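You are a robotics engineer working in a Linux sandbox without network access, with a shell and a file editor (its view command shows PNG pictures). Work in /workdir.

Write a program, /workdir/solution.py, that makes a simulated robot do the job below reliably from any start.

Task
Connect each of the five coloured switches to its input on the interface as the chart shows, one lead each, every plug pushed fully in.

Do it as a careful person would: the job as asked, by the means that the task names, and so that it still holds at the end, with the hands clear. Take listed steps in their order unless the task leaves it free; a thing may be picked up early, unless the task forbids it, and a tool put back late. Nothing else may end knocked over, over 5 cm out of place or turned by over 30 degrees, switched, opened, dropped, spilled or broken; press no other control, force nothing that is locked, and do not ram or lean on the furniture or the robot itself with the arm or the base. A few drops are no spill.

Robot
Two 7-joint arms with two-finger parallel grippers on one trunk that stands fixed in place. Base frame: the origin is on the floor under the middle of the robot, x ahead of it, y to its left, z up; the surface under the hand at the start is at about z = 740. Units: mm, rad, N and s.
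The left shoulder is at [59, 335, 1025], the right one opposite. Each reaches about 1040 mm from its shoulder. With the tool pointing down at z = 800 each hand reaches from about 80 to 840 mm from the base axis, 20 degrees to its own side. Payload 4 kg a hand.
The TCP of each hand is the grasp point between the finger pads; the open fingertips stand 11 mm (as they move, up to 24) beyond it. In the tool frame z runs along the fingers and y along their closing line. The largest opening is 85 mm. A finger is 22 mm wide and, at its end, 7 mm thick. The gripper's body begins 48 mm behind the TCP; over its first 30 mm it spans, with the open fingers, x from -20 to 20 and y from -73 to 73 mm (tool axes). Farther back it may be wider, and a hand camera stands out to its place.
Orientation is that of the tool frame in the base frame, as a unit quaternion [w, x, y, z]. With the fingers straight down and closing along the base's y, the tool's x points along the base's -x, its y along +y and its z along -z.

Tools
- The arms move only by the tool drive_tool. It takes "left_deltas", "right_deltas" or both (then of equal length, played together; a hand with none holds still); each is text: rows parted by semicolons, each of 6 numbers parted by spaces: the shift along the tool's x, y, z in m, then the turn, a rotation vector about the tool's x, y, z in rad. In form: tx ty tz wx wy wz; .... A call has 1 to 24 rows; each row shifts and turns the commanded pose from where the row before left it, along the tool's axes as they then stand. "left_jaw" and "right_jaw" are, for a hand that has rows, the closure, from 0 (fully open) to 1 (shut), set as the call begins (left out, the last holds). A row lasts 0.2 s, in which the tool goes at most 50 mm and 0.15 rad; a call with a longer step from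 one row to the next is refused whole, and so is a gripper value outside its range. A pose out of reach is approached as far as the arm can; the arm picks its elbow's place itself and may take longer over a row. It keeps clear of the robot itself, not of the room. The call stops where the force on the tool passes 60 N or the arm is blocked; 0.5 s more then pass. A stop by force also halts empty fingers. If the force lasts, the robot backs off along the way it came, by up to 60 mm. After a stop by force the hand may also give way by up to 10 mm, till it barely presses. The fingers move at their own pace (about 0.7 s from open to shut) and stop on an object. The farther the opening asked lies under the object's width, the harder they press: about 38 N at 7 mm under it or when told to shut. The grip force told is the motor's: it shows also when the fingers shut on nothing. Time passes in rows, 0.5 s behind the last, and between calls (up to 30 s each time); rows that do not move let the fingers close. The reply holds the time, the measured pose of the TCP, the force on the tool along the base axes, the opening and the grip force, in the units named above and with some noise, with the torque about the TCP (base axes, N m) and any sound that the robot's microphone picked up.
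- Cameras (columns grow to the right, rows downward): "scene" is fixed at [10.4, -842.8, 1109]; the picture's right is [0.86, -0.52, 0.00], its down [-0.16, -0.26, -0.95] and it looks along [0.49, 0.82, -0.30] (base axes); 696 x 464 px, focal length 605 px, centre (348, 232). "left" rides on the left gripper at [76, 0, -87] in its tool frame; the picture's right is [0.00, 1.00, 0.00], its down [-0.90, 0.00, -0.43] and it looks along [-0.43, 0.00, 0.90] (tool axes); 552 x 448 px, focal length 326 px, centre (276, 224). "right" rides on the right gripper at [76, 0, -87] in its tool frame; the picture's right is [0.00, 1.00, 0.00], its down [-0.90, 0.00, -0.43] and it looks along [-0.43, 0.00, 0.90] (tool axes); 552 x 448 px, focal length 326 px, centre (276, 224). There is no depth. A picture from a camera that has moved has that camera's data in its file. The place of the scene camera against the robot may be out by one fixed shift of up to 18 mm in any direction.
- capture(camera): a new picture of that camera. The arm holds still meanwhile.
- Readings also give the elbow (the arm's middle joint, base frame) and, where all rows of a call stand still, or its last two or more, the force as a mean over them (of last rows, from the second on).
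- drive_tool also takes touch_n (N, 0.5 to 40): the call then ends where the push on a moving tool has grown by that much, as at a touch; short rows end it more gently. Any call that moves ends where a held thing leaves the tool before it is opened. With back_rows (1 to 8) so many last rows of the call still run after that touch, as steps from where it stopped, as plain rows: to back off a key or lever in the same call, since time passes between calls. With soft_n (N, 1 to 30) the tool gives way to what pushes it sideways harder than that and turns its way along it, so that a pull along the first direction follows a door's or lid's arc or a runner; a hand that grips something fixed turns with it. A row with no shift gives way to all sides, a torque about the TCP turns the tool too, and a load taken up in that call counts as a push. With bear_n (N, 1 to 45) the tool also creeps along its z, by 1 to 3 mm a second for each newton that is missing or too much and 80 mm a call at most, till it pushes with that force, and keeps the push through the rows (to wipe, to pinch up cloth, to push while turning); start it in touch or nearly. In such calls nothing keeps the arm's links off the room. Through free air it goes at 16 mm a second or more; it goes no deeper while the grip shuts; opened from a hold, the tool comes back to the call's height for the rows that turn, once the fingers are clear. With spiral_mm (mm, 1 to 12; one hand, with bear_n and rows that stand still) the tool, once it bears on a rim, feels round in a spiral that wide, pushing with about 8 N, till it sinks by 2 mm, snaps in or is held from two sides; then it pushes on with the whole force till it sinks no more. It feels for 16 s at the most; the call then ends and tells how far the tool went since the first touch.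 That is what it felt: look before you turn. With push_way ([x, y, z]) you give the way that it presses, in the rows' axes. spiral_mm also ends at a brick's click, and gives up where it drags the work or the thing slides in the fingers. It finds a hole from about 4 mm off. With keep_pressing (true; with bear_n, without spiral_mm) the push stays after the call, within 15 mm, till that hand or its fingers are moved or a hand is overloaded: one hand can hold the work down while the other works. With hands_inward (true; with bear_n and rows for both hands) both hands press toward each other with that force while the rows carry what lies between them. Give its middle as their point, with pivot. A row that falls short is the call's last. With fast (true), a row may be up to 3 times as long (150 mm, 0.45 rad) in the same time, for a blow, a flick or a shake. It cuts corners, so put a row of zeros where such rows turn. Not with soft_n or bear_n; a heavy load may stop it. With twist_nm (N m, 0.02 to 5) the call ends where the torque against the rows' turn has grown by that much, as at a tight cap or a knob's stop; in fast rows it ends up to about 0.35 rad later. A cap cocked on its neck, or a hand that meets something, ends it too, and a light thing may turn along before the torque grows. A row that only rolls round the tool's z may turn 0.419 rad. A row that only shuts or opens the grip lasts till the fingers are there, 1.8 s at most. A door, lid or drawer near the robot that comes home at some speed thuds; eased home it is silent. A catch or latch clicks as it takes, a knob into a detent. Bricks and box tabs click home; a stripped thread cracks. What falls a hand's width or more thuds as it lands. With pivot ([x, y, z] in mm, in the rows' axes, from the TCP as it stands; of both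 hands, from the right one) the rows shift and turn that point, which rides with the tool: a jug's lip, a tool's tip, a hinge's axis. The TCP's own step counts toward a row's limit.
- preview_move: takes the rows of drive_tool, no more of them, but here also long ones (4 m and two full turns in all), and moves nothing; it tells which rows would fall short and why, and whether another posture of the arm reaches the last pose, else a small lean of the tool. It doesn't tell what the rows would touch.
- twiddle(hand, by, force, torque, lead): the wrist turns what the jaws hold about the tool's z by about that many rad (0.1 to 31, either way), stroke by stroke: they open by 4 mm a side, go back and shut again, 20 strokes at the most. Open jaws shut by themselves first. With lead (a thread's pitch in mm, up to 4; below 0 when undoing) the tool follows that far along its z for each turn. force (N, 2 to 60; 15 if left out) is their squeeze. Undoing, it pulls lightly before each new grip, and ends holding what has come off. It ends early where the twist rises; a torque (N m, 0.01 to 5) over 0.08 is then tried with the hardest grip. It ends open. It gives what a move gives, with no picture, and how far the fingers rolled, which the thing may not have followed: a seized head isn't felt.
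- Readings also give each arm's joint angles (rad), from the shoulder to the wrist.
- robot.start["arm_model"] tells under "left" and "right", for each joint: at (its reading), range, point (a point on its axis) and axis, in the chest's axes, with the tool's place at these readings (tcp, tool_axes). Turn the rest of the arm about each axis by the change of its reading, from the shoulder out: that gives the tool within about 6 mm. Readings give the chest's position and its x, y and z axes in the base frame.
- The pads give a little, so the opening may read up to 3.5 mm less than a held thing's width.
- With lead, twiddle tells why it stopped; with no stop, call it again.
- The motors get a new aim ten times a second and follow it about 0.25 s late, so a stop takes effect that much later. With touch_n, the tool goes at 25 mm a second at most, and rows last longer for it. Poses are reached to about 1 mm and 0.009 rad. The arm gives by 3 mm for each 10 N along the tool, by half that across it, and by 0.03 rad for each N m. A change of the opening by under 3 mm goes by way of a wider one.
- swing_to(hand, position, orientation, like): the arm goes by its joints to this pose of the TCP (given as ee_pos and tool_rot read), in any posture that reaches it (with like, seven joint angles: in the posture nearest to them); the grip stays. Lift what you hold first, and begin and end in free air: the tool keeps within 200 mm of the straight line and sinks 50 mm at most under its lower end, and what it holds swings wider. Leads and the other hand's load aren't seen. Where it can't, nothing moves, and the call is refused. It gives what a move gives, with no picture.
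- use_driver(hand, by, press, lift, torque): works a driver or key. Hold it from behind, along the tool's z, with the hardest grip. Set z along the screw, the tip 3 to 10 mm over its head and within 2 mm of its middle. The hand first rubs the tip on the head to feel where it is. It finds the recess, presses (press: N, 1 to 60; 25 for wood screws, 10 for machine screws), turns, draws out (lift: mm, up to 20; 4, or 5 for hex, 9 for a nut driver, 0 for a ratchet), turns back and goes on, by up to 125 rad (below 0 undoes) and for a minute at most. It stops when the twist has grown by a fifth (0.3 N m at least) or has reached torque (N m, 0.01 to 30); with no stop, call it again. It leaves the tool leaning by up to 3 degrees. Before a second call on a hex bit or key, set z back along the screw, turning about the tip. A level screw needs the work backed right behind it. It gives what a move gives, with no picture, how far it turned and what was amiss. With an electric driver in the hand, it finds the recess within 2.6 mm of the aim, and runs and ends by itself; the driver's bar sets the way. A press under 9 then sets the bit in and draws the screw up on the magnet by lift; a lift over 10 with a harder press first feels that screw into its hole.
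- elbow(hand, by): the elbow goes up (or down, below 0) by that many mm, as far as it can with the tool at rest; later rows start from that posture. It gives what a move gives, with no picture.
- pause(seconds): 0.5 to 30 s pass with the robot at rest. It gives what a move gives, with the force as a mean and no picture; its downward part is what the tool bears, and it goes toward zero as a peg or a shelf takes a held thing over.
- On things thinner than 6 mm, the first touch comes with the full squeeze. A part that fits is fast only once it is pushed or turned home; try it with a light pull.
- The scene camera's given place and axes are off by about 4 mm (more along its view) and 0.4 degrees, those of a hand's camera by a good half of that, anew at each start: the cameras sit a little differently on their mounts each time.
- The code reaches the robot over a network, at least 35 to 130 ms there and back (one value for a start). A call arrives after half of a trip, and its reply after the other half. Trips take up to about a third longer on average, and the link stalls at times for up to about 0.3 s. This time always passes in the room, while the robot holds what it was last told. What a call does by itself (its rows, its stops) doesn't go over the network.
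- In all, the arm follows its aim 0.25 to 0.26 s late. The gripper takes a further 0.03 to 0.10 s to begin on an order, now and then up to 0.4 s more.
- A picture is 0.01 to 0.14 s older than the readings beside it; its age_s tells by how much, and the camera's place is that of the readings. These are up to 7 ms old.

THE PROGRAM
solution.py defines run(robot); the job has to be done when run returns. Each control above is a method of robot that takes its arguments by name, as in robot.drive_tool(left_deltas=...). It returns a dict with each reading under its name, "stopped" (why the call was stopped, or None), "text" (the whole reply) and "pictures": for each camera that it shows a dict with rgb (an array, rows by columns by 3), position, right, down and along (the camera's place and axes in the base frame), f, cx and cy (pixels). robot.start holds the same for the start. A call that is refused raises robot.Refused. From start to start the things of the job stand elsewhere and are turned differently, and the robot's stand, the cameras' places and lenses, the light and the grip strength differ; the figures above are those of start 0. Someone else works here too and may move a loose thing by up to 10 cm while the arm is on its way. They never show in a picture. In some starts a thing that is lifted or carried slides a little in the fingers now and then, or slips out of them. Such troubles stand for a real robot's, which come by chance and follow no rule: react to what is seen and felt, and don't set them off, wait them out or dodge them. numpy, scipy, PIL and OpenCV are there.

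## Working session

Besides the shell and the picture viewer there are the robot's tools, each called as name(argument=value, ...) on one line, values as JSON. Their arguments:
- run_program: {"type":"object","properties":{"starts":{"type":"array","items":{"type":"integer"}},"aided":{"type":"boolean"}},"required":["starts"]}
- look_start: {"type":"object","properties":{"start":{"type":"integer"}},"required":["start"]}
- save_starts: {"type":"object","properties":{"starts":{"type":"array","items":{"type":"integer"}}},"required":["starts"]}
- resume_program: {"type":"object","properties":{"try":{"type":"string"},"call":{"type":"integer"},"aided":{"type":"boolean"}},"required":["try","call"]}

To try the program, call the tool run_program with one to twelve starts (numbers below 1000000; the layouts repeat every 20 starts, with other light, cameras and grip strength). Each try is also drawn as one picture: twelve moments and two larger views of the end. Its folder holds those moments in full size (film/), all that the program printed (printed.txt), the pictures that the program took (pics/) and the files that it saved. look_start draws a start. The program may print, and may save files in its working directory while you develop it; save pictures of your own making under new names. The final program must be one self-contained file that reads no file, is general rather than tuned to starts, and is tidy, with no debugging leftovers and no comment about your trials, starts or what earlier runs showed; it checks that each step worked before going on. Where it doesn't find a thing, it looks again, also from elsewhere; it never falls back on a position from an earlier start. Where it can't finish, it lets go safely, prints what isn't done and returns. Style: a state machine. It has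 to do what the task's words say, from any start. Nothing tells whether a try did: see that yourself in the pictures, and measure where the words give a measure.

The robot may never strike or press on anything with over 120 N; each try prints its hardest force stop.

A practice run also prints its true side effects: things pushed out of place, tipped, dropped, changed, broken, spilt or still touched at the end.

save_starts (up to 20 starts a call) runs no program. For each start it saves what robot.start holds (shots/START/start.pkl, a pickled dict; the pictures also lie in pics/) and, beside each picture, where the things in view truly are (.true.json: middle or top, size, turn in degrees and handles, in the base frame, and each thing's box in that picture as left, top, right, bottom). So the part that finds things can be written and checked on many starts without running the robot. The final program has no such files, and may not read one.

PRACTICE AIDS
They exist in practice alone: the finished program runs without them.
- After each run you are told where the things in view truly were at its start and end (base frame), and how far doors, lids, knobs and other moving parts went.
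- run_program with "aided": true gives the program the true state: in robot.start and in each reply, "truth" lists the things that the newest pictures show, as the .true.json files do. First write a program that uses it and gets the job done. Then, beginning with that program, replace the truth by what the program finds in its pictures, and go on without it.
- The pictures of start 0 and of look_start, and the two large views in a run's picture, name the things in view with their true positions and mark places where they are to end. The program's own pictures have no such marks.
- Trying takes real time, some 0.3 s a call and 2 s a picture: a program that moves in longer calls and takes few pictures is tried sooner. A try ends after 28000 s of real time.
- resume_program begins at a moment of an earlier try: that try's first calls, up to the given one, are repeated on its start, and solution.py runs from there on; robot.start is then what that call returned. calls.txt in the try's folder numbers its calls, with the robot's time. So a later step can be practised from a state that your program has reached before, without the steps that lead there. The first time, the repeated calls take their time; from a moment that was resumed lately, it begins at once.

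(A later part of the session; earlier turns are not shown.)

```bash
cd /workdir; python tmp/s3.py 031; ls runs/031_start110 | grep -v '^[sv][0-9]'
```

```text
## 031_start110
CHOOSE@19 white/in@23 t0c.51 hand@37 t0c.66 inse@48 push[0.5 0.3 -0.6]-5.9 H-0.5g7.7
FIND_O@62 white/sw@66 t0c.47 hand@76 t13c.20 t0c.36 inse@88 push[-0. -0.4 -0.5]-5.6 H-0.6g7.7
CHOOSE@102 blue/in@106 t0c.46 hand@120 t1c.66 inse@130 push[0.7 0.5 -0.6]-5.9 H-0.6g7.4
FIND_O@144 blue/sw@148 t0c.47 hand@158 t8c.68 inse@169 push[0.8 0.1 -0.1]-6.0 H-1.g7.4
CHOOSE@184 green/in@190 t0c.57 hand@204 t1c.64 inse@215 push[0.8 0.5 -0.5]-5.9 H-0.6g7.7
FIND_O@230 green/sw@234 t1c.45 hand@243 t0c.45 t2c.44 inse@257 push[0.5 -0.2 -0.4]-6.0 H-0.8g7.7
CHOOSE@271 yellow/in@279 t0c.44 hand@293 t1c.55 t0c.60 inse@305 push[-0.2 0.4 -1.2]-6.1 H-0.4g7.7
FIND_O@319 yellow/sw@323 t0c.50 hand@333 t0c.63 t1c.48 inse@346 push[0.4 0.3 -1.7]-6.1 H1.2g8.0
CHOOSE@361 red/in@365 t0c.48 hand@380 t1c.64 t1c.44 inse@393 push[0.2 0.2 -1.2]-5.8 H-0.2g7.8
FIND_O@407 red/sw@411 t6c.47 hand@420 t2c.37 t1c.36 inse@432 push[1.4 0.2 -1.4]-5.7 H-0.6g7.9
INSPEC@446 PUT_DO@451
## 031_start111
CHOOSE@19 white/in@23 t0c.50 hand@38 t1c.71 inse@49 push[-0.1 0. -0.6]-5.8 H-0.g7.6
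FIND_O@64 white/sw@68 t1c.50 hand@77 t0c.75 inse@88 push[0.8 -0.4 -0.]-5.7 H0.1g7.5
CHOOSE@102 blue/in@106 t1c.52 hand@121 t0c.71 inse@132 push[0.1 0.1 -0.3]-6.1 H0.g7.5
FIND_O@146 CABLE3.7 blue/sw@160 t0c.48 hand@169 t0c.74 inse@180 push[0.3 -0.2 -0.3]-5.8 H-0.g7.6
CHOOSE@194 green/in@200 t0c.54 hand@214 t1c.70 inse@224 push[0.4 0.2 -0.3]-6.0 H0.4g7.9
FIND_O@238 green/sw@242 t0c.49 hand@251 t1c.74 inse@262 push[0.5 -0.2 -0.5]-5.9 H-0.g7.5
CHOOSE@275 yellow/in@283 t1c.49 hand@298 t0c.67 inse@309 push[-0.2 -0.4 -0.1]-5.7 H0.1g7.8
FIND_O@322 yellow/sw@326 t0c.46 hand@336 t0c.63 t1c.62 inse@349 push[0.4 0.3 0.7]-5.7 H0.4g8.1
CHOOSE@363 red/in@369 t0c.54 hand@384 t0c.67 inse@394 push[-0. -0.2 0.2]-12.4 H0.1g7.6
FIND_O@408 red/sw@412 t1c.49 hand@422 t1c.56 t1c.54 inse@434 push[0.4 0.3 0.7]-13.3 H0.1g7.6
INSPEC@448 PUT_DO@453
## 031_start112
CHOOSE@19 white/in@23 t1c.49 hand@38 t1c.62 t0c.62 inse@50 push[0.9 0.5 2.3]-5.8 H2.2g7.9
FIND_O@63 white/sw@67 t0c.46 hand@76 t2c.69 inse@86 push[0.7 0.7 3.]-5.7 H2.6g7.9
CHOOSE@99 blue/in@103 t0c.50 hand@118 t1c.59 t1c.60 inse@130 push[1.2 0.3 2.3]-5.8 H2.g7.6
FIND_O@143 blue/sw@147 t0c.48 hand@156 t1c.67 inse@166 push[0.7 0.3 2.8]-5.6 H2.3g7.7
CHOOSE@179 green/in@185 t0c.55 hand@199 t1c.47 t1c.49 inse@212 push[0.9 0.1 2.2]-6.0 H1.8g7.7
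FIND_O@225 green/sw@229 t0c.48 hand@239 t0c.44 t1c.50 inse@251 push[0.7 0.5 2.7]-5.9 H2.3g7.5
CHOOSE@264 yellow/in@272 t0c.51 hand@286 t1c.42 t0c.44 inse@299 push[-0.1 0.4 1.4]-6.0 H2.g7.7
FIND_O@312 yellow/sw@316 t0c.32 hand@326 t0c.58 t0c.49 inse@339 push[-0.4 0.4 2.]-5.6 H2.1g7.5
CHOOSE@352 CABLE-3.8 red/in@366 t0c.52 hand@380 t0c.57 t1c.58 inse@393 push[0.1 0.6 1.4]-5.7 H1.7g7.6
FIND_O@407 red/sw@411 t0c.47 hand@420 t0c.61 t0c.59 inse@433 push[0.4 0.1 2.1]-5.9 H2.g7.5
INSPEC@446 PUT_DO@451
## 031_start113
CHOOSE@19 white/in@23 t0c.45 hand@37 t1c.68 inse@48 push[0.7 -0.1 -0.1]-5.7 H0.6g7.6
FIND_O@62 white/sw@66 t0c.41 hand@76 t4c.70 inse@87 push[0.1 0.1 0.5]-6.0 H1.1g7.6
CHOOSE@102 blue/in@106 t0c.52 hand@121 t6c.47 t6c.48 inse@134 push[0.5 0. 0.6]-5.7 H0.8g7.7
FIND_O@147 blue/sw@151 t1c.42 hand@160 t10c.67 inse@171 push[1.4 0.1 0.5]-6.9 H1.2g8.1
CHOOSE@185 green/in@191 t0c.58 hand@206 t1c.52 t1c.59 inse@219 push[0.4 0.1 0.3]-5.9 H0.6g7.5
FIND_O@233 green/sw@237 t1c.48 hand@247 t0c.60 t2c.44 inse@259 push[0.5 0.1 0.7]-6.0 H1.1g7.6
CHOOSE@272 CABLE-5.1 yellow/in@290 t0c.50 hand@304 t0c.57 t1c.60 inse@317 push[0.3 -0.1 0.3]-5.8 H0.8g7.5
FIND_O@330 yellow/sw@334 t0c.46 hand@343 t1c.42 t0c.40 inse@356 push[0.3 -0.2 0.6]-5.9 H0.9g7.6
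CHOOSE@370 CABLE-0.6 CABLE-0.9 CABLE-1.2 red/in@402 t1c.52 hand@417 t2c.59 t2c.38 inse@430 push[0.3 -0. -0.1]-14.0 H0.8g8.0
FIND_O@444 red/sw@448 t0c.45 hand@458 t3c.69 inse@469 push[0.4 -0.3 0.5]-5.8 H0.9g7.5
INSPEC@483 PUT_DO@488
## 031_start114
CHOOSE@19 white/in@23 t1c.52 hand@37 t0c.71 inse@47 push[-0.1 0.3 2.6]-5.7 H-0.2g7.4
FIND_O@60 white/sw@64 t0c.55 hand@73 t1c.73 inse@84 push[0.3 -0.5 -0.3]-5.9 H-0.1g7.7
CHOOSE@98 blue/in@102 t0c.50 hand@117 t1c.72 inse@127 push[-0.1 0.4 -0.7]-6.0 H0.g7.7
FIND_O@141 blue/sw@145 t0c.46 hand@154 t1c.74 inse@165 push[0.5 -0.2 -0.4]-5.9 H0.2g7.7
CHOOSE@179 green/in@185 t1c.57 hand@200 t1c.71 inse@211 push[0.3 0.4 -0.2]-5.9 H0.2g7.8
FIND_O@225 CABLE-0.3 green/sw@239 t0c.46 hand@249 t0c.73 inse@260 push[0.1 -0.1 -0.4]-5.7 H0.1g7.7
CHOOSE@274 yellow/in@282 t0c.48 hand@296 t1c.68 inse@306 push[0.3 -0.1 -1.]-5.9 H-0.3g7.6
FIND_O@321 yellow/sw@325 t0c.53 hand@334 t0c.70 inse@345 push[0.7 0.3 -0.6]-5.8 H-0.g7.5
CHOOSE@359 red/in@365 t0c.53 hand@380 t1c.67 inse@391 push[0.3 -0. -0.8]-5.8 H-0.1g7.5
FIND_O@405 red/sw@409 t0c.56 hand@419 t0c.46 t0c.47 inse@432 push[1. 0.6 -0.4]-5.9 H-0.2g7.5
INSPEC@447 PUT_DO@452
## 031_start115
CHOOSE@19 white/in@23 t0c.48 hand@38 t0c.67 inse@49 push[0.3 -0.1 0.]-5.8 H0.2g7.7
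FIND_O@64 white/sw@68 t0c.50 hand@78 t1c.69 inse@89 push[-0.2 -0.1 0.6]-5.7 H0.4g7.4
CHOOSE@103 blue/in@107 t0c.49 hand@122 t0c.67 inse@132 push[0.1 -0.1 0.2]-5.8 H0.1g7.7
FIND_O@146 blue/sw@150 t1c.45 hand@159 t5c.68 inse@170 push[-0.2 -0.1 0.6]-5.8 H0.5g7.7
CHOOSE@183 green/in@189 t0c.52 hand@204 t1c.67 inse@215 push[0.2 -0.2 0.3]-5.7 H0.3g7.6
FIND_O@229 green/sw@233 t0c.42 hand@243 t1c.39 t0c.38 inse@256 push[0.1 -0.1 0.4]-5.9 H0.5g7.7
CHOOSE@270 yellow/in@278 t0c.49 hand@293 t0c.42 t0c.43 inse@306 push[0.4 -0.3 -0.7]-5.7 H0.2g7.6
FIND_O@320 yellow/sw@324 t1c.41 hand@333 t2c.40 t8c.44 inse@346 push[0.9 -0.3 -0.1]-5.9 H0.6g7.6
CHOOSE@360 CABLE-6.4 red/in@374 t0c.50 hand@389 t0c.58 t0c.36 inse@402 push[0.4 0.1 -0.4]-5.9 H0.3g7.8
FIND_O@416 red/sw@420 t0c.41 hand@430 t1c.42 t1c.37 inse@443 push[0.8 -0.5 0.1]-5.8 H0.5g7.5
INSPEC@457 PUT_DO@462
## 031_start116
CHOOSE@19 white/in@23 t0c.47 hand@37 t0c.71 inse@47 push[0.2 -0.1 0.2]-5.9 H0.9g7.9
FIND_O@60 white/sw@64 t0c.49 hand@73 t1c.73 inse@84 push[-0.6 -0.6 0.4]-5.7 H1.g7.7
CHOOSE@97 blue/in@101 t0c.52 hand@114 t4c.72 inse@124 push[0.5 0.2 0.6]-5.9 H0.4g7.4
FIND_O@137 CABLE5.1 blue/sw@151 t0c.40 hand@161 t3c.63 t3c.63 inse@173 push[0.3 -0.6 0.8]-6.0 H0.8g7.3
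CHOOSE@187 green/in@193 t0c.52 hand@208 t0c.71 inse@219 push[0.6 0.2 0.4]-5.9 H0.8g7.8
FIND_O@232 green/sw@236 t0c.52 hand@245 t1c.73 inse@256 push[1. -0.3 0.7]-5.8 H0.8g7.4
CHOOSE@271 yellow/in@279 t0c.54 hand@292 t1c.74 inse@303 push[-0.3 -0.1 -0.2]-6.0 H1.g7.9
FIND_O@317 yellow/sw@321 t1c.55 hand@331 t1c.76 inse@342 push[1. -0.5 0.5]-5.9 H1.g7.7
CHOOSE@356 red/in@360 t1c.51 hand@375 t0c.72 inse@385 push[-0.4 0.3 0.1]-6.0 H0.8g7.7
FIND_O@399 red/sw@403 t0c.56 hand@412 t0c.75 inse@423 push[1.2 -0.6 0.4]-5.9 H1.2g8.0
INSPEC@437 FEEL@442 H1.1g7.7 PUT_DO@455
## 031_start117
CHOOSE@19 white/in@23 t0c.56 hand@38 t0c.70 inse@49 push[-0. 0. 0.]-5.7 H0.2g7.5
FIND_O@63 white/sw@67 t0c.37 hand@77 t2c.68 inse@88 push[-0.5 0. 0.8]-5.8 H0.7g7.5
CHOOSE@101 blue/in@105 t0c.55 hand@120 t0c.70 inse@131 push[0. 0.1 -0.1]-5.8 H0.6g7.7
FIND_O@145 blue/sw@149 t2c.54 hand@158 t6c.72 inse@168 push[-0.5 -0. 0.7]-5.7 H0.8g7.7
CHOOSE@182 green/in@186 t0c.52 hand@201 t4c.72 inse@211 push[0.5 -0.1 0.4]-5.8 H0.3g7.5
FIND_O@224 green/sw@228 t0c.48 hand@238 t0c.72 inse@249 push[-0.2 -0.2 0.6]-12.6 H0.9g7.7
CHOOSE@263 yellow/in@271 t0c.51 hand@286 t1c.61 t1c.63 inse@299 push[0.2 0.3 -0.3]-5.8 H0.g7.3
FIND_O@313 CABLE5.2 yellow/sw@327 t1c.49 hand@336 t1c.73 inse@347 push[0.8 -0.4 1.]-6.0 H1.g7.8
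CHOOSE@361 CABLE-6.2 red/in@375 t0c.51 hand@390 t1c.69 inse@400 push[0.4 0.3 0.4]-5.5 H0.5g7.7
FIND_O@414 red/sw@418 t0c.41 hand@427 t1c.73 inse@438 push[0.9 -0.7 -0.]-5.9 H0.6g7.5
INSPEC@451 PUT_DO@456
calls.txt
film
film.png
log.txt
pics
printed.txt
solution.py
```

View /workdir/runs/031_start113/film.png

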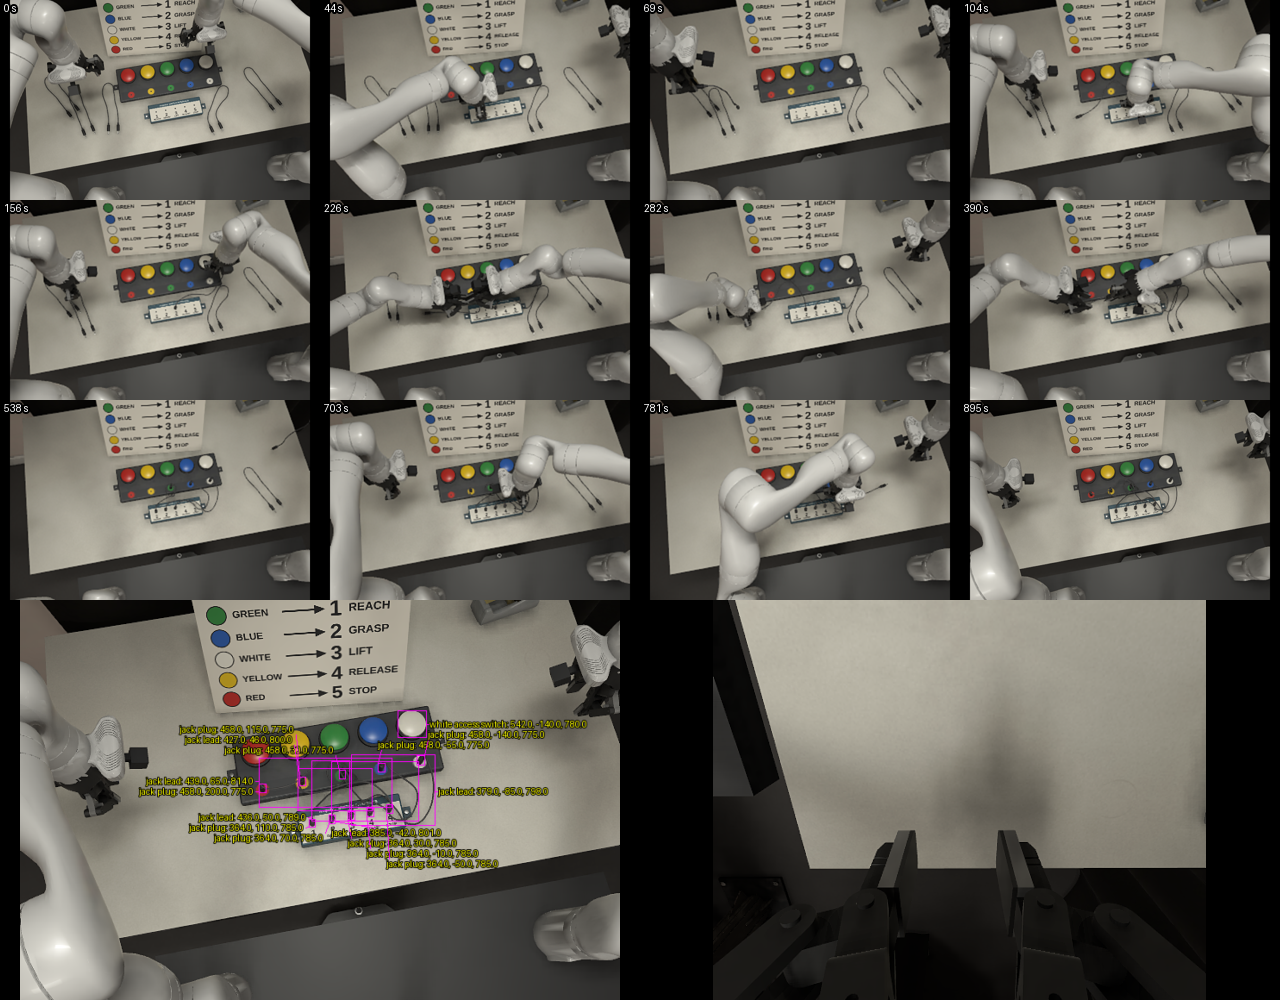

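run_program(starts=[118,119,120,121,122,123,124,125,126,127,128,129])

```text
start 118: the program ran to its end; ended at 995 s after 558 calls; force stops 0; side effects: none; picture: runs/032_start118/film.png
truly, at the start (base frame, mm): jack lead middle [559.0, 492.0, 742.0]; jack plug middle [445.0, 457.0, 746.0], turned 106.0 degrees; jack plug middle [463.0, 421.0, 746.0], turned 81.0 degrees; jack lead middle [519.0, 262.0, 742.0]; jack plug middle [427.0, 337.0, 746.0], turned 52.0 degrees; jack plug middle [406.0, 303.0, 746.0], turned 35.0 degrees; jack lead middle [366.0, 216.0, 742.0]; jack plug middle [260.0, 162.0, 746.0], turned 117.0 degrees; jack plug middle [284.0, 130.0, 746.0], turned 91.0 degrees; jack lead middle [380.0, -342.0, 742.0]; jack plug middle [271.0, -294.0, 746.0], turned 66.0 degrees; jack plug middle [262.0, -333.0, 746.0], turned 41.0 degrees; jack lead middle [403.0, -436.0, 742.0]; jack plug middle [285.0, -416.0, 746.0], turned 80.0 degrees; jack plug middle [285.0, -456.0, 746.0], turned 54.0 degrees; white access switch middle [542.0, -190.0, 780.0], slid to -0.0 (shut 0.0, open 3.0)
truly, at the end (base frame, mm): jack lead middle [429.0, 0.0, 790.0]; jack plug middle [458.0, -20.0, 774.0], turned -135.0 degrees; jack plug middle [364.0, 60.0, 785.0], turned -179.0 degrees; jack lead middle [419.0, -61.0, 789.0]; jack plug middle [458.0, -105.0, 775.0], turned -130.0 degrees; jack plug middle [364.0, 20.0, 785.0], turned 179.0 degrees; jack lead middle [374.0, -132.0, 810.0]; jack plug middle [364.0, -20.0, 785.0], turned 177.0 degrees; jack plug middle [458.0, -190.0, 775.0], turned 166.0 degrees; jack lead middle [406.0, -20.0, 808.0]; jack plug middle [364.0, -60.0, 785.0], turned -179.0 degrees; jack plug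 middle [458.0, 65.0, 775.0], turned 180.0 degrees; jack lead middle [378.0, 30.0, 839.0]; jack plug middle [364.0, -100.0, 785.0], turned 44.0 degrees; jack plug middle [458.0, 150.0, 774.0], turned -178.0 degrees; red access switch middle [542.0, 150.0, 780.0], slid to -0.0 (shut 0.0, open 3.0)
truly, parts that move: white access switch slides from 0 (shut) to 3 (open) mm: -0 at the start, -0 to -0 on the way, -0 at the end; green access switch slides from 0 (shut) to 3 (open) mm: -0 at the start, -0 to -0 on the way, -0 at the end; yellow access switch slides from 0 (shut) to 3 (open) mm: -0 at the start, -0 to -0 on the way, -0 at the end; blue access switch slides from 0 (shut) to 3 (open) mm: -0 at the start, -0 to -0 on the way, -0 at the end; red access switch slides from 0 (shut) to 3 (open) mm: -0 at the start, -0 to -0 on the way, -0 at the end
chart: {'green': 1, 'blue': 2, 'white': 3, 'yellow': 4, 'red': 5}
pick: the plug is no longer where it was
pick: the plug is no longer where it was
pick: the plug is no longer where it was
find_other_end: the loose end of the red lead cannot be picked up
all five switches are connected
seated 10 calls 558 real 1875

start 119: the program ran to its end; ended at 823 s after 461 calls; force stops 0; side effects: none; picture: runs/032_start119/film.png
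truly, at the start (base frame, mm): jack lead middle [592.0, 388.0, 742.0]; jack plug middle [480.0, 429.0, 746.0], turned 69.0 degrees; jack plug middle [473.0, 390.0, 746.0], turned 44.0 degrees; jack lead middle [417.0, 261.0, 742.0]; jack plug middle [337.0, 350.0, 746.0], turned 41.0 degrees; jack plug middle [312.0, 318.0, 746.0], turned 15.0 degrees; jack lead middle [455.0, 190.0, 754.0]; jack plug middle [341.0, 220.0, 746.0], turned 83.0 degrees; jack plug middle [338.0, 180.0, 746.0], turned -40.0 degrees; jack lead middle [591.0, -375.0, 742.0]; jack plug middle [483.0, -324.0, 746.0], turned 64.0 degrees; jack plug middle [472.0, -362.0, 746.0], turned 39.0 degrees; jack lead middle [485.0, -428.0, 742.0]; jack plug middle [366.0, -417.0, 746.0], turned 84.0 degrees; jack plug middle [369.0, -457.0, 746.0], turned 59.0 degrees; blue access switch middle [592.0, -105.0, 780.0], slid to -0.0 (shut 0.0, open 3.0)
truly, at the end (base frame, mm): jack lead middle [476.0, 52.0, 800.0]; jack plug middle [508.0, -20.0, 775.0], turned -150.0 degrees; jack plug middle [414.0, 60.0, 785.0], turned 174.0 degrees; jack lead middle [453.0, -26.0, 803.0]; jack plug middle [414.0, 20.0, 785.0], turned 170.0 degrees; jack plug middle [508.0, -105.0, 775.0], turned 172.0 degrees; jack lead middle [446.0, -115.0, 809.0]; jack plug middle [508.0, -190.0, 775.0], turned -179.0 degrees; jack plug middle [414.0, -20.0, 784.0], turned -174.0 degrees; jack lead middle [436.0, -20.0, 810.0]; jack plug middle [414.0, -60.0, 785.0], turned 172.0 degrees; jack plug middle [508.0, 65.0, 775.0], turned -180.0 degrees; jack lead middle [443.0, 13.0, 816.0]; jack plug middle [414.0, -100.0, 785.0], turned 176.0 degrees; jack plug middle [508.0, 150.0, 775.0], turned -173.0 degrees; red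 access switch middle [592.0, 150.0, 780.0], slid to -0.0 (shut 0.0, open 3.0)
truly, parts that move: blue access switch slides from 0 (shut) to 3 (open) mm: -0 at the start, -0 to -0 on the way, -0 at the end; green access switch slides from 0 (shut) to 3 (open) mm: -0 at the start, -0 to -0 on the way, -0 at the end; yellow access switch slides from 0 (shut) to 3 (open) mm: -0 at the start, -0 to -0 on the way, -0 at the end; white access switch slides from 0 (shut) to 3 (open) mm: -0 at the start, -0 to -0 on the way, -0 at the end; red access switch slides from 0 (shut) to 3 (open) mm: -0 at the start, -0 to -0 on the way, -0 at the end
chart: {'green': 1, 'blue': 2, 'white': 3, 'yellow': 4, 'red': 5}
all five switches are connected
seated 10 calls 461 real 1487

start 120: the program ran to its end; ended at 828 s after 448 calls; force stops 0; side effects: none; picture: runs/032_start120/film.png
truly, at the start (base frame, mm): jack lead middle [585.0, 431.0, 742.0]; jack plug middle [467.0, 446.0, 746.0], turned 82.0 degrees; jack plug middle [469.0, 406.0, 746.0], turned 57.0 degrees; jack lead middle [392.0, 330.0, 742.0]; jack plug middle [278.0, 366.0, 746.0], turned 72.0 degrees; jack plug middle [273.0, 327.0, 746.0], turned 46.0 degrees; jack lead middle [428.0, 225.0, 742.0]; jack plug middle [317.0, 226.0, 746.0], turned 74.0 degrees; jack plug middle [313.0, 187.0, 746.0], turned 61.0 degrees; jack lead middle [375.0, -255.0, 742.0]; jack plug middle [262.0, -216.0, 746.0], turned 71.0 degrees; jack plug middle [256.0, -255.0, 746.0], turned 53.0 degrees; jack lead middle [501.0, -473.0, 742.0]; jack plug middle [399.0, -411.0, 746.0], turned 58.0 degrees; jack plug middle [384.0, -448.0, 746.0], turned 33.0 degrees; white access switch middle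 [542.0, -190.0, 780.0], slid to -0.0 (shut 0.0, open 3.0)
truly, at the end (base frame, mm): jack lead middle [429.0, -2.0, 791.0]; jack plug middle [458.0, -20.0, 775.0], turned -129.0 degrees; jack plug middle [364.0, 60.0, 785.0], turned 176.0 degrees; jack lead middle [433.0, -56.0, 793.0]; jack plug middle [458.0, -105.0, 775.0], turned -128.0 degrees; jack plug middle [364.0, 20.0, 785.0], turned 178.0 degrees; jack lead middle [387.0, -141.0, 786.0]; jack plug middle [458.0, -190.0, 775.0], turned 2.0 degrees; jack plug middle [364.0, -20.0, 785.0], turned 180.0 degrees; jack lead middle [442.0, -6.0, 796.0]; jack plug middle [364.0, -60.0, 785.0], turned -179.0 degrees; jack plug middle [458.0, 65.0, 775.0], turned 108.0 degrees; jack lead middle [436.0, 18.0, 810.0]; jack plug middle [364.0, -100.0, 785.0], turned 179.0 degrees; jack plug middle [458.0, 150.0, 775.0], turned 94.0 degrees; red access switch middle [542.0, 150.0, 780.0], slid to -0.0 (shut 0.0, open 3.0)
truly, parts that move: white access switch slides from 0 (shut) to 3 (open) mm: -0 at the start, -0 to -0 on the way, -0 at the end; green access switch slides from 0 (shut) to 3 (open) mm: -0 at the start, -0 to -0 on the way, -0 at the end; yellow access switch slides from 0 (shut) to 3 (open) mm: -0 at the start, -0 to -0 on the way, -0 at the end; blue access switch slides from 0 (shut) to 3 (open) mm: -0 at the start, -0 to -0 on the way, -0 at the end; red access switch slides from 0 (shut) to 3 (open) mm: -0 at the start, -0 to -0 on the way, -0 at the end
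chart: {'green': 1, 'blue': 2, 'white': 3, 'yellow': 4, 'red': 5}
all five switches are connected
seated 10 calls 448 real 1475

start 121: the program ran to its end; ended at 819 s after 439 calls; force stops 0; side effects: none; picture: runs/032_start121/film.png
truly, at the start (base frame, mm): jack lead middle [480.0, 496.0, 743.0]; jack plug middle [392.0, 577.0, 746.0], turned 56.0 degrees; jack plug middle [370.0, 544.0, 746.0], turned 55.0 degrees; jack lead middle [553.0, 465.0, 743.0]; jack plug middle [435.0, 448.0, 746.0], turned -88.0 degrees; jack plug middle [447.0, 409.0, 746.0], turned -67.0 degrees; jack lead middle [506.0, 317.0, 743.0]; jack plug middle [426.0, 303.0, 746.0], turned 44.0 degrees; jack plug middle [405.0, 268.0, 746.0], turned 19.0 degrees; jack lead middle [590.0, -248.0, 744.0]; jack plug middle [493.0, -176.0, 746.0], turned -126.0 degrees; jack plug middle [482.0, -205.0, 746.0], turned -121.0 degrees; jack lead middle [560.0, -233.0, 743.0]; jack plug middle [442.0, -254.0, 746.0], turned 106.0 degrees; jack plug middle [457.0, -292.0, 746.0], turned -68.0 degrees; blue access switch middle [592.0, -5.0, 780.0], slid to -0.0 (shut 0.0, open 3.0)
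truly, at the end (base frame, mm): jack lead middle [439.0, 140.0, 807.0]; jack plug middle [508.0, 80.0, 775.0], turned 166.0 degrees; jack plug middle [414.0, 160.0, 785.0], turned -180.0 degrees; jack lead middle [489.0, 51.0, 795.0]; jack plug middle [508.0, -5.0, 775.0], turned -122.0 degrees; jack plug middle [414.0, 120.0, 785.0], turned -179.0 degrees; jack lead middle [467.0, -2.0, 787.0]; jack plug middle [508.0, -90.0, 775.0], turned 158.0 degrees; jack plug middle [414.0, 80.0, 784.0], turned 178.0 degrees; jack lead middle [459.0, 118.0, 814.0]; jack plug middle [508.0, 250.0, 774.0], turned -55.0 degrees; jack plug middle [414.0, 0.0, 785.0], turned -158.0 degrees; jack lead middle [478.0, 99.0, 801.0]; jack plug middle [414.0, 40.0, 785.0], turned 179.0 degrees; jack plug middle [508.0, 165.0, 775.0], turned 160.0 degrees; white access switch middle [592.0, -90.0, 780.0], slid to -0.0 (shut 0.0, open 3.0)
truly, parts that move: blue access switch slides from 0 (shut) to 3 (open) mm: -0 at the start, -0 to -0 on the way, -0 at the end; yellow access switch slides from 0 (shut) to 3 (open) mm: -0 at the start, -0 to -0 on the way, -0 at the end; red access switch slides from 0 (shut) to 3 (open) mm: -0 at the start, -0 to -0 on the way, -0 at the end; white access switch slides from 0 (shut) to 3 (open) mm: -0 at the start, -0 to -0 on the way, -0 at the end; green access switch slides from 0 (shut) to 3 (open) mm: -0 at the start, -0 to -0 on the way, -0 at the end
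chart: {'green': 1, 'blue': 2, 'white': 3, 'yellow': 4, 'red': 5}
all five switches are connected
seated 10 calls 439 real 1624

start 122: the program ran to its end; ended at 831 s after 467 calls; force stops 0; side effects: none; picture: runs/032_start122/film.png
truly, at the start (base frame, mm): jack lead middle [422.0, 413.0, 742.0]; jack plug middle [316.0, 467.0, 746.0], turned 62.0 degrees; jack plug middle [304.0, 429.0, 746.0], turned 37.0 degrees; jack lead middle [447.0, 325.0, 742.0]; jack plug middle [343.0, 376.0, 746.0], turned 58.0 degrees; jack plug middle [327.0, 339.0, 746.0], turned 44.0 degrees; jack lead middle [627.0, 301.0, 742.0]; jack plug middle [509.0, 282.0, 746.0], turned 93.0 degrees; jack plug middle [522.0, 244.0, 746.0], turned 74.0 degrees; jack lead middle [572.0, -303.0, 743.0]; jack plug middle [453.0, -321.0, 746.0], turned 107.0 degrees; jack plug middle [467.0, -358.0, 746.0], turned -110.0 degrees; jack lead middle [484.0, -337.0, 742.0]; jack plug middle [374.0, -383.0, 746.0], turned 103.0 degrees; jack plug middle [395.0, -417.0, 746.0], turned -1.0 degrees; red access switch middle [592.0, 150.0, 780.0], slid to -0.0 (shut 0.0, open 3.0)
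truly, at the end (base frame, mm): jack lead middle [461.0, 47.0, 789.0]; jack plug middle [508.0, -20.0, 775.0], turned -149.0 degrees; jack plug middle [414.0, 60.0, 785.0], turned 178.0 degrees; jack lead middle [429.0, -90.0, 799.0]; jack plug middle [508.0, -190.0, 775.0], turned -119.0 degrees; jack plug middle [414.0, -20.0, 785.0], turned 178.0 degrees; jack lead middle [454.0, -24.0, 804.0]; jack plug middle [414.0, 20.0, 785.0], turned 178.0 degrees; jack plug middle [508.0, -105.0, 775.0], turned 168.0 degrees; jack lead middle [439.0, 17.0, 814.0]; jack plug middle [414.0, -100.0, 785.0], turned -179.0 degrees; jack plug middle [508.0, 150.0, 775.0], turned -175.0 degrees; jack lead middle [436.0, -19.0, 807.0]; jack plug middle [414.0, -60.0, 785.0], turned -179.0 degrees; jack plug middle [508.0, 65.0, 775.0], turned -156.0 degrees; red access switch middle [592.0, 150.0, 780.0], slid to -0.0 (shut 0.0, open 3.0)
truly, parts that move: red access switch slides from 0 (shut) to 3 (open) mm: -0 at the start, -0 to -0 on the way, -0 at the end; blue access switch slides from 0 (shut) to 3 (open) mm: -0 at the start, -0 to -0 on the way, -0 at the end; green access switch slides from 0 (shut) to 3 (open) mm: -0 at the start, -0 to -0 on the way, -0 at the end; yellow access switch slides from 0 (shut) to 3 (open) mm: -0 at the start, -0 to -0 on the way, -0 at the end; white access switch slides from 0 (shut) to 3 (open) mm: -0 at the start, -0 to -0 on the way, -0 at the end
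chart: {'green': 1, 'blue': 2, 'white': 3, 'yellow': 4, 'red': 5}
all five switches are connected
seated 10 calls 467 real 1494

start 123: the program ran to its end; ended at 937 s after 535 calls; force stops 0; side effects: none; picture: runs/032_start123/film.png
truly, at the start (base frame, mm): jack lead middle [509.0, 561.0, 742.0]; jack plug middle [390.0, 556.0, 746.0], turned 92.0 degrees; jack plug middle [399.0, 517.0, 746.0], turned 67.0 degrees; jack lead middle [535.0, 454.0, 742.0]; jack plug middle [416.0, 442.0, 746.0], turned 95.0 degrees; jack plug middle [427.0, 403.0, 746.0], turned 70.0 degrees; jack lead middle [408.0, 338.0, 742.0]; jack plug middle [304.0, 390.0, 746.0], turned 58.0 degrees; jack plug middle [288.0, 354.0, 746.0], turned 43.0 degrees; jack lead middle [457.0, -160.0, 742.0]; jack plug middle [355.0, -98.0, 746.0], turned 78.0 degrees; jack plug middle [359.0, -138.0, 746.0], turned 75.0 degrees; jack lead middle [391.0, -271.0, 742.0]; jack plug middle [273.0, -254.0, 746.0], turned 81.0 degrees; jack plug middle [274.0, -294.0, 746.0], turned 56.0 degrees; blue access switch middle [542.0, -5.0, 780.0], slid to -0.0 (shut 0.0, open 3.0)
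truly, at the end (base frame, mm): jack lead middle [433.0, 101.0, 788.0]; jack plug middle [458.0, 80.0, 775.0], turned -133.0 degrees; jack plug middle [364.0, 160.0, 785.0], turned -169.0 degrees; jack lead middle [406.0, 73.0, 781.0]; jack plug middle [458.0, -5.0, 775.0], turned -19.0 degrees; jack plug middle [364.0, 120.0, 785.0], turned 79.0 degrees; jack lead middle [388.0, -39.0, 790.0]; jack plug middle [458.0, -90.0, 775.0], turned 10.0 degrees; jack plug middle [364.0, 80.0, 785.0], turned 179.0 degrees; jack lead middle [431.0, 96.0, 801.0]; jack plug middle [458.0, 165.0, 775.0], turned -32.0 degrees; jack plug middle [364.0, 40.0, 785.0], turned 170.0 degrees; jack lead middle [421.0, 116.0, 815.0]; jack plug middle [364.0, 0.0, 785.0], turned 175.0 degrees; jack plug middle [458.0, 250.0, 775.0], turned 125.0 degrees; white access switch middle [542.0, -90.0, 780.0], slid to -0.0 (shut 0.0, open 3.0)
truly, parts that move: blue access switch slides from 0 (shut) to 3 (open) mm: -0 at the start, -0 to -0 on the way, -0 at the end; yellow access switch slides from 0 (shut) to 3 (open) mm: -0 at the start, -0 to -0 on the way, -0 at the end; red access switch slides from 0 (shut) to 3 (open) mm: -0 at the start, -0 to -0 on the way, -0 at the end; white access switch slides from 0 (shut) to 3 (open) mm: -0 at the start, -0 to -0 on the way, -0 at the end; green access switch slides from 0 (shut) to 3 (open) mm: -0 at the start, -0 to -0 on the way, -0 at the end
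chart: {'green': 1, 'blue': 2, 'white': 3, 'yellow': 4, 'red': 5}
find_other_end: the loose end of the white lead cannot be picked up
all five switches are connected
seated 10 calls 535 real 1786

start 124: the program ran to its end; ended at 950 s after 525 calls; force stops 0; side effects: none; picture: runs/032_start124/film.png
truly, at the start (base frame, mm): jack lead middle [378.0, 440.0, 742.0]; jack plug middle [259.0, 433.0, 746.0], turned 93.0 degrees; jack plug middle [268.0, 394.0, 746.0], turned 67.0 degrees; jack lead middle [529.0, 333.0, 742.0]; jack plug middle [412.0, 354.0, 746.0], turned 80.0 degrees; jack plug middle [412.0, 314.0, 746.0], turned 54.0 degrees; jack lead middle [435.0, 214.0, 743.0]; jack plug middle [385.0, 181.0, 746.0], turned 41.0 degrees; jack plug middle [363.0, 147.0, 746.0], turned 22.0 degrees; jack lead middle [522.0, -266.0, 744.0]; jack plug middle [400.0, -265.0, 746.0], turned 104.0 degrees; jack plug middle [418.0, -301.0, 746.0], turned 107.0 degrees; jack lead middle [544.0, -307.0, 742.0]; jack plug middle [437.0, -360.0, 746.0], turned 116.0 degrees; jack plug middle [461.0, -393.0, 746.0], turned 90.0 degrees; white access switch middle [542.0, -190.0, 780.0], slid to -0.0 (shut 0.0, open 3.0)
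truly, at the end (base frame, mm): jack lead middle [429.0, -29.0, 797.0]; jack plug middle [458.0, -105.0, 775.0], turned 167.0 degrees; jack plug middle [364.0, 20.0, 785.0], turned -172.0 degrees; jack lead middle [411.0, -126.0, 794.0]; jack plug middle [458.0, -190.0, 775.0], turned -110.0 degrees; jack plug middle [364.0, -20.0, 785.0], turned -173.0 degrees; jack lead middle [432.0, 70.0, 798.0]; jack plug middle [458.0, -20.0, 775.0], turned -151.0 degrees; jack plug middle [364.0, 60.0, 785.0], turned -17.0 degrees; jack lead middle [406.0, -1.0, 802.0]; jack plug middle [458.0, 65.0, 775.0], turned 174.0 degrees; jack plug middle [364.0, -60.0, 785.0], turned 178.0 degrees; jack lead middle [415.0, 28.0, 813.0]; jack plug middle [364.0, -100.0, 785.0], turned -170.0 degrees; jack plug middle [458.0, 150.0, 775.0], turned 154.0 degrees; red access switch middle [542.0, 150.0, 780.0], slid to -0.0 (shut 0.0, open 3.0)
truly, parts that move: white access switch slides from 0 (shut) to 3 (open) mm: -0 at the start, -0 to -0 on the way, -0 at the end; green access switch slides from 0 (shut) to 3 (open) mm: -0 at the start, -0 to -0 on the way, -0 at the end; yellow access switch slides from 0 (shut) to 3 (open) mm: -0 at the start, -0 to -0 on the way, -0 at the end; blue access switch slides from 0 (shut) to 3 (open) mm: -0 at the start, -0 to -0 on the way, -0 at the end; red access switch slides from 0 (shut) to 3 (open) mm: -0 at the start, -0 to -0 on the way, -0 at the end
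chart: {'green': 1, 'blue': 2, 'white': 3, 'yellow': 4, 'red': 5}
seat: the white lead's input plug did not stay in
choose_lead: no free lead was found
all five switches are connected
seated 10 calls 525 real 1792

start 125: the program ran to its end; ended at 838 s after 467 calls; force stops 0; side effects: none; picture: runs/032_start125/film.png
truly, at the start (base frame, mm): jack lead middle [661.0, 313.0, 742.0]; jack plug middle [570.0, 391.0, 746.0], turned 49.0 degrees; jack plug middle [550.0, 356.0, 746.0], turned 34.0 degrees; jack lead middle [517.0, 319.0, 742.0]; jack plug middle [396.0, 332.0, 746.0], turned 97.0 degrees; jack plug middle [407.0, 294.0, 746.0], turned 83.0 degrees; jack lead middle [575.0, 233.0, 742.0]; jack plug middle [456.0, 230.0, 746.0], turned 91.0 degrees; jack plug middle [464.0, 190.0, 746.0], turned 65.0 degrees; jack lead middle [578.0, -313.0, 754.0]; jack plug middle [470.0, -278.0, 746.0], turned 57.0 degrees; jack plug middle [461.0, -317.0, 746.0], turned -86.0 degrees; jack lead middle [637.0, -393.0, 742.0]; jack plug middle [520.0, -413.0, 746.0], turned 99.0 degrees; jack plug middle [533.0, -451.0, 746.0], turned 74.0 degrees; red access switch middle [642.0, 100.0, 780.0], slid to -0.0 (shut 0.0, open 3.0)
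truly, at the end (base frame, mm): jack lead middle [479.0, -27.0, 804.0]; jack plug middle [558.0, -70.0, 775.0], turned -176.0 degrees; jack plug middle [464.0, 10.0, 785.0], turned -179.0 degrees; jack lead middle [538.0, -99.0, 792.0]; jack plug middle [558.0, -155.0, 775.0], turned -95.0 degrees; jack plug middle [464.0, -30.0, 785.0], turned 179.0 degrees; jack lead middle [527.0, -171.0, 798.0]; jack plug middle [558.0, -240.0, 775.0], turned -111.0 degrees; jack plug middle [464.0, -70.0, 785.0], turned -177.0 degrees; jack lead middle [530.0, -61.0, 809.0]; jack plug middle [464.0, -110.0, 785.0], turned 179.0 degrees; jack plug middle [558.0, 15.0, 775.0], turned 118.0 degrees; jack lead middle [522.0, -30.0, 822.0]; jack plug middle [464.0, -150.0, 785.0], turned 179.0 degrees; jack plug middle [558.0, 100.0, 775.0], turned 164.0 degrees; white access switch middle [642.0, -240.0, 780.0], slid to -0.0 (shut 0.0, open 3.0)
truly, parts that move: red access switch slides from 0 (shut) to 3 (open) mm: -0 at the start, -0 to -0 on the way, -0 at the end; blue access switch slides from 0 (shut) to 3 (open) mm: -0 at the start, -0 to -0 on the way, -0 at the end; yellow access switch slides from 0 (shut) to 3 (open) mm: -0 at the start, -0 to -0 on the way, -0 at the end; white access switch slides from 0 (shut) to 3 (open) mm: -0 at the start, -0 to -0 on the way, -0 at the end; green access switch slides from 0 (shut) to 3 (open) mm: -0 at the start, -0 to -0 on the way, -0 at the end
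chart: {'green': 1, 'blue': 2, 'white': 3, 'yellow': 4, 'red': 5}
clear_socket: the left hand did not get to [ 560. -194.  970.]
recover: the left hand did not get to [ 556. -189.  956.]
recover: the left hand did not get to [ 552. -185.  987.]
recover: the left hand did not get to [ 548. -180. 1015.]
all five switches are connected
seated 10 calls 467 real 1603

start 126: the program ran to its end; ended at 774 s after 449 calls; force stops 0; side effects: none; picture: runs/032_start126/film.png
truly, at the start (base frame, mm): jack lead middle [564.0, 276.0, 742.0]; jack plug middle [445.0, 284.0, 746.0], turned 86.0 degrees; jack plug middle [450.0, 244.0, 746.0], turned 60.0 degrees; jack lead middle [406.0, 317.0, 742.0]; jack plug middle [288.0, 338.0, 746.0], turned 79.0 degrees; jack plug middle [288.0, 298.0, 746.0], turned 54.0 degrees; jack lead middle [515.0, 178.0, 742.0]; jack plug middle [415.0, 192.0, 746.0], turned 49.0 degrees; jack plug middle [397.0, 156.0, 746.0], turned 42.0 degrees; jack lead middle [370.0, -265.0, 742.0]; jack plug middle [261.0, -219.0, 746.0], turned 93.0 degrees; jack plug middle [273.0, -257.0, 746.0], turned 90.0 degrees; jack lead middle [564.0, -464.0, 742.0]; jack plug middle [455.0, -415.0, 746.0], turned 65.0 degrees; jack plug middle [445.0, -453.0, 746.0], turned 40.0 degrees; red access switch middle [542.0, 100.0, 780.0], slid to -0.0 (shut 0.0, open 3.0)
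truly, at the end (base frame, mm): jack lead middle [410.0, -177.0, 794.0]; jack plug middle [458.0, -240.0, 775.0], turned -100.0 degrees; jack plug middle [364.0, -70.0, 785.0], turned -169.0 degrees; jack lead middle [433.0, -46.0, 796.0]; jack plug middle [458.0, -70.0, 775.0], turned -144.0 degrees; jack plug middle [364.0, 10.0, 784.0], turned 177.0 degrees; jack lead middle [439.0, -100.0, 790.0]; jack plug middle [458.0, -155.0, 775.0], turned -151.0 degrees; jack plug middle [364.0, -30.0, 785.0], turned 179.0 degrees; jack lead middle [459.0, -44.0, 800.0]; jack plug middle [364.0, -110.0, 785.0], turned 179.0 degrees; jack plug middle [458.0, 15.0, 775.0], turned -8.0 degrees; jack lead middle [438.0, -32.0, 804.0]; jack plug middle [364.0, -150.0, 785.0], turned -178.0 degrees; jack plug middle [458.0, 100.0, 775.0], turned 99.0 degrees; red access switch middle [542.0, 100.0, 780.0], slid to -0.0 (shut 0.0, open 3.0)
truly, parts that move: red access switch slides from 0 (shut) to 3 (open) mm: -0 at the start, -0 to -0 on the way, -0 at the end; blue access switch slides from 0 (shut) to 3 (open) mm: -0 at the start, -0 to -0 on the way, -0 at the end; yellow access switch slides from 0 (shut) to 3 (open) mm: -0 at the start, -0 to -0 on the way, -0 at the end; white access switch slides from 0 (shut) to 3 (open) mm: -0 at the start, -0 to -0 on the way, -0 at the end; green access switch slides from 0 (shut) to 3 (open) mm: -0 at the start, -0 to -0 on the way, -0 at the end
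chart: {'green': 1, 'blue': 2, 'white': 3, 'yellow': 4, 'red': 5}
all five switches are connected
seated 10 calls 449 real 1535

start 127: the program ran to its end; ended at 967 s after 530 calls; force stops 0; side effects: none; picture: runs/032_start127/film.png
truly, at the start (base frame, mm): jack lead middle [397.0, 525.0, 742.0]; jack plug middle [282.0, 490.0, 746.0], turned 106.0 degrees; jack plug middle [300.0, 454.0, 746.0], turned 81.0 degrees; jack lead middle [379.0, 305.0, 742.0]; jack plug middle [259.0, 302.0, 746.0], turned 88.0 degrees; jack plug middle [267.0, 263.0, 746.0], turned 62.0 degrees; jack lead middle [472.0, 315.0, 743.0]; jack plug middle [363.0, 267.0, 746.0], turned -52.0 degrees; jack plug middle [385.0, 233.0, 746.0], turned -50.0 degrees; jack lead middle [391.0, -237.0, 742.0]; jack plug middle [271.0, -249.0, 746.0], turned 103.0 degrees; jack plug middle [285.0, -287.0, 746.0], turned 83.0 degrees; jack lead middle [538.0, -318.0, 742.0]; jack plug middle [418.0, -316.0, 746.0], turned 88.0 degrees; jack plug middle [424.0, -355.0, 746.0], turned 63.0 degrees; blue access switch middle [542.0, -55.0, 780.0], slid to -0.0 (shut 0.0, open 3.0)
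truly, at the end (base frame, mm): jack lead middle [373.0, 24.0, 813.0]; jack plug middle [364.0, 110.0, 785.0], turned 178.0 degrees; jack plug middle [458.0, 30.0, 775.0], turned 71.0 degrees; jack lead middle [433.0, -3.0, 794.0]; jack plug middle [458.0, -55.0, 775.0], turned -128.0 degrees; jack plug middle [364.0, 70.0, 785.0], turned 178.0 degrees; jack lead middle [443.0, -44.0, 798.0]; jack plug middle [458.0, -140.0, 775.0], turned -164.0 degrees; jack plug middle [364.0, 30.0, 785.0], turned 91.0 degrees; jack lead middle [438.0, 63.0, 809.0]; jack plug middle [364.0, -50.0, 784.0], turned 179.0 degrees; jack plug middle [458.0, 200.0, 775.0], turned 108.0 degrees; jack lead middle [449.0, 37.0, 797.0]; jack plug middle [364.0, -10.0, 785.0], turned 179.0 degrees; jack plug middle [458.0, 115.0, 775.0], turned 101.0 degrees; red access switch middle [542.0, 200.0, 780.0], slid to -0.0 (shut 0.0, open 3.0)
truly, parts that move: blue access switch slides from 0 (shut) to 3 (open) mm: -0 at the start, -0 to -0 on the way, -0 at the end; green access switch slides from 0 (shut) to 3 (open) mm: -0 at the start, -0 to -0 on the way, -0 at the end; yellow access switch slides from 0 (shut) to 3 (open) mm: -0 at the start, -0 to -0 on the way, -0 at the end; white access switch slides from 0 (shut) to 3 (open) mm: -0 at the start, -0 to -0 on the way, -0 at the end; red access switch slides from 0 (shut) to 3 (open) mm: -0 at the start, -0 to -0 on the way, -0 at the end
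chart: {'green': 1, 'blue': 2, 'white': 3, 'yellow': 4, 'red': 5}
find_other_end: the loose end of the white lead cannot be picked up
all five switches are connected
seated 10 calls 530 real 1911

start 128: the program ran to its end; ended at 384 s after 235 calls; force stops 0; side effects: none; picture: runs/032_start128/film.png
truly, at the start (base frame, mm): jack lead middle [549.0, 322.0, 742.0]; jack plug middle [442.0, 374.0, 746.0], turned 64.0 degrees; jack plug middle [431.0, 335.0, 746.0], turned 38.0 degrees; jack lead middle [426.0, 174.0, 742.0]; jack plug middle [337.0, 253.0, 746.0], turned 48.0 degrees; jack plug middle [316.0, 219.0, 746.0], turned 29.0 degrees; jack lead middle [467.0, 134.0, 743.0]; jack plug middle [362.0, 168.0, 746.0], turned 53.0 degrees; jack plug middle [345.0, 132.0, 746.0], turned 42.0 degrees; jack lead middle [544.0, -453.0, 742.0]; jack plug middle [448.0, -383.0, 746.0], turned 53.0 degrees; jack plug middle [430.0, -419.0, 746.0], turned 28.0 degrees; jack lead middle [593.0, -562.0, 742.0]; jack plug middle [504.0, -482.0, 746.0], turned 47.0 degrees; jack plug middle [483.0, -516.0, 746.0], turned 22.0 degrees; white access switch middle [592.0, -290.0, 780.0], slid to -0.0 (shut 0.0, open 3.0)
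truly, at the end (base frame, mm): jack lead middle [549.0, 322.0, 742.0]; jack plug middle [442.0, 374.0, 746.0], turned 64.0 degrees; jack plug middle [431.0, 335.0, 746.0], turned 38.0 degrees; jack lead middle [458.0, -10.0, 777.0]; jack plug middle [431.0, 163.0, 746.0], turned 9.0 degrees; jack plug middle [414.0, -80.0, 785.0], turned 179.0 degrees; jack lead middle [474.0, -211.0, 807.0]; jack plug middle [508.0, -290.0, 775.0], turned 167.0 degrees; jack plug middle [414.0, -120.0, 785.0], turned 178.0 degrees; jack lead middle [544.0, -453.0, 742.0]; jack plug middle [448.0, -383.0, 746.0], turned 53.0 degrees; jack plug middle [430.0, -419.0, 746.0], turned 28.0 degrees; jack lead middle [593.0, -562.0, 742.0]; jack plug middle [504.0, -482.0, 746.0], turned 47.0 degrees; jack plug middle [483.0, -516.0, 746.0], turned 22.0 degrees; blue access switch middle [592.0, -205.0, 780.0], slid to -0.0 (shut 0.0, open 3.0)
truly, parts that move: white access switch slides from 0 (shut) to 3 (open) mm: -0 at the start, -0 to -0 on the way, -0 at the end; green access switch slides from 0 (shut) to 3 (open) mm: -0 at the start, -0 to -0 on the way, -0 at the end; yellow access switch slides from 0 (shut) to 3 (open) mm: -0 at the start, -0 to -0 on the way, -0 at the end; blue access switch slides from 0 (shut) to 3 (open) mm: -0 at the start, -0 to -0 on the way, -0 at the end; red access switch slides from 0 (shut) to 3 (open) mm: -0 at the start, -0 to -0 on the way, -0 at the end
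chart: {'green': 1, 'blue': 2, 'white': 3, 'yellow': 4, 'red': 5}
clear_socket: the left hand did not get to [ 522. -209.  970.]
recover: the left hand did not get to [ 519. -197. 1022.]
clear_socket: the left hand did not get to [ 522. -209.  970.]
recover: the left hand did not get to [ 519. -197. 1022.]
clear_socket: the left hand did not get to [ 522. -209.  970.]
recover: the left hand did not get to [ 518. -198. 1022.]
clear_socket: the left hand did not get to [ 522. -209.  970.]
recover: the left hand did not get to [ 520. -197. 1021.]
clear_socket: the left hand did not get to [ 522. -209.  970.]
recover: the left hand did not get to [ 521. -197. 1021.]
clear_socket: the left hand did not get to [ 522. -209.  970.]
not done: the red lead's input plug is not fully in; the red lead's switch plug is not fully in; the yellow lead's input plug is not fully in; the yellow lead's switch plug is not fully in; the green lead's input plug is not fully in; the green lead's switch plug is not fully in; the blue lead's switch plug is not fully in
seated 3 calls 235 real 723

start 129: the program ran to its end; ended at 1073 s after 588 calls; force stops 0; side effects: none; picture: runs/032_start129/film.png
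truly, at the start (base frame, mm): jack lead middle [518.0, 579.0, 742.0]; jack plug middle [399.0, 566.0, 746.0], turned 96.0 degrees; jack plug middle [410.0, 527.0, 746.0], turned 70.0 degrees; jack lead middle [494.0, 330.0, 742.0]; jack plug middle [376.0, 351.0, 746.0], turned 79.0 degrees; jack plug middle [376.0, 311.0, 746.0], turned 56.0 degrees; jack lead middle [558.0, 330.0, 744.0]; jack plug middle [461.0, 287.0, 746.0], turned 91.0 degrees; jack plug middle [470.0, 248.0, 746.0], turned 84.0 degrees; jack lead middle [511.0, -225.0, 742.0]; jack plug middle [395.0, -195.0, 746.0], turned 75.0 degrees; jack plug middle [392.0, -235.0, 746.0], turned 50.0 degrees; jack lead middle [662.0, -290.0, 742.0]; jack plug middle [545.0, -267.0, 746.0], turned 78.0 degrees; jack plug middle [544.0, -307.0, 746.0], turned 53.0 degrees; white access switch middle [642.0, -90.0, 780.0], slid to -0.0 (shut 0.0, open 3.0)
truly, at the end (base frame, mm): jack lead middle [488.0, 137.0, 804.0]; jack plug middle [558.0, 80.0, 775.0], turned 170.0 degrees; jack plug middle [464.0, 160.0, 785.0], turned -180.0 degrees; jack lead middle [476.0, 5.0, 799.0]; jack plug middle [558.0, -90.0, 775.0], turned 173.0 degrees; jack plug middle [464.0, 80.0, 785.0], turned 177.0 degrees; jack lead middle [493.0, 79.0, 790.0]; jack plug middle [464.0, 120.0, 785.0], turned 10.0 degrees; jack plug middle [558.0, -5.0, 775.0], turned 74.0 degrees; jack lead middle [479.0, 85.0, 805.0]; jack plug middle [464.0, 40.0, 785.0], turned 169.0 degrees; jack plug middle [558.0, 165.0, 775.0], turned -170.0 degrees; jack lead middle [488.0, 121.0, 814.0]; jack plug middle [464.0, 0.0, 785.0], turned 173.0 degrees; jack plug middle [558.0, 250.0, 775.0], turned -179.0 degrees; red access switch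 middle [642.0, 250.0, 780.0], slid to -0.0 (shut 0.0, open 3.0)
truly, parts that move: white access switch slides from 0 (shut) to 3 (open) mm: -0 at the start, -0 to -0 on the way, -0 at the end; blue access switch slides from 0 (shut) to 3 (open) mm: -0 at the start, -0 to -0 on the way, -0 at the end; yellow access switch slides from 0 (shut) to 3 (open) mm: -0 at the start, -0 to -0 on the way, -0 at the end; red access switch slides from 0 (shut) to 3 (open) mm: -0 at the start, -0 to -0 on the way, -0 at the end; green access switch slides from 0 (shut) to 3 (open) mm: -0 at the start, -0 to -0 on the way, -0 at the end
chart: {'green': 1, 'blue': 2, 'white': 3, 'yellow': 4, 'red': 5}
find_other_end: the loose end of the white lead cannot be picked up
find_other_end: the loose end of the blue lead cannot be picked up
all five switches are connected
seated 10 calls 588 real 2041
```

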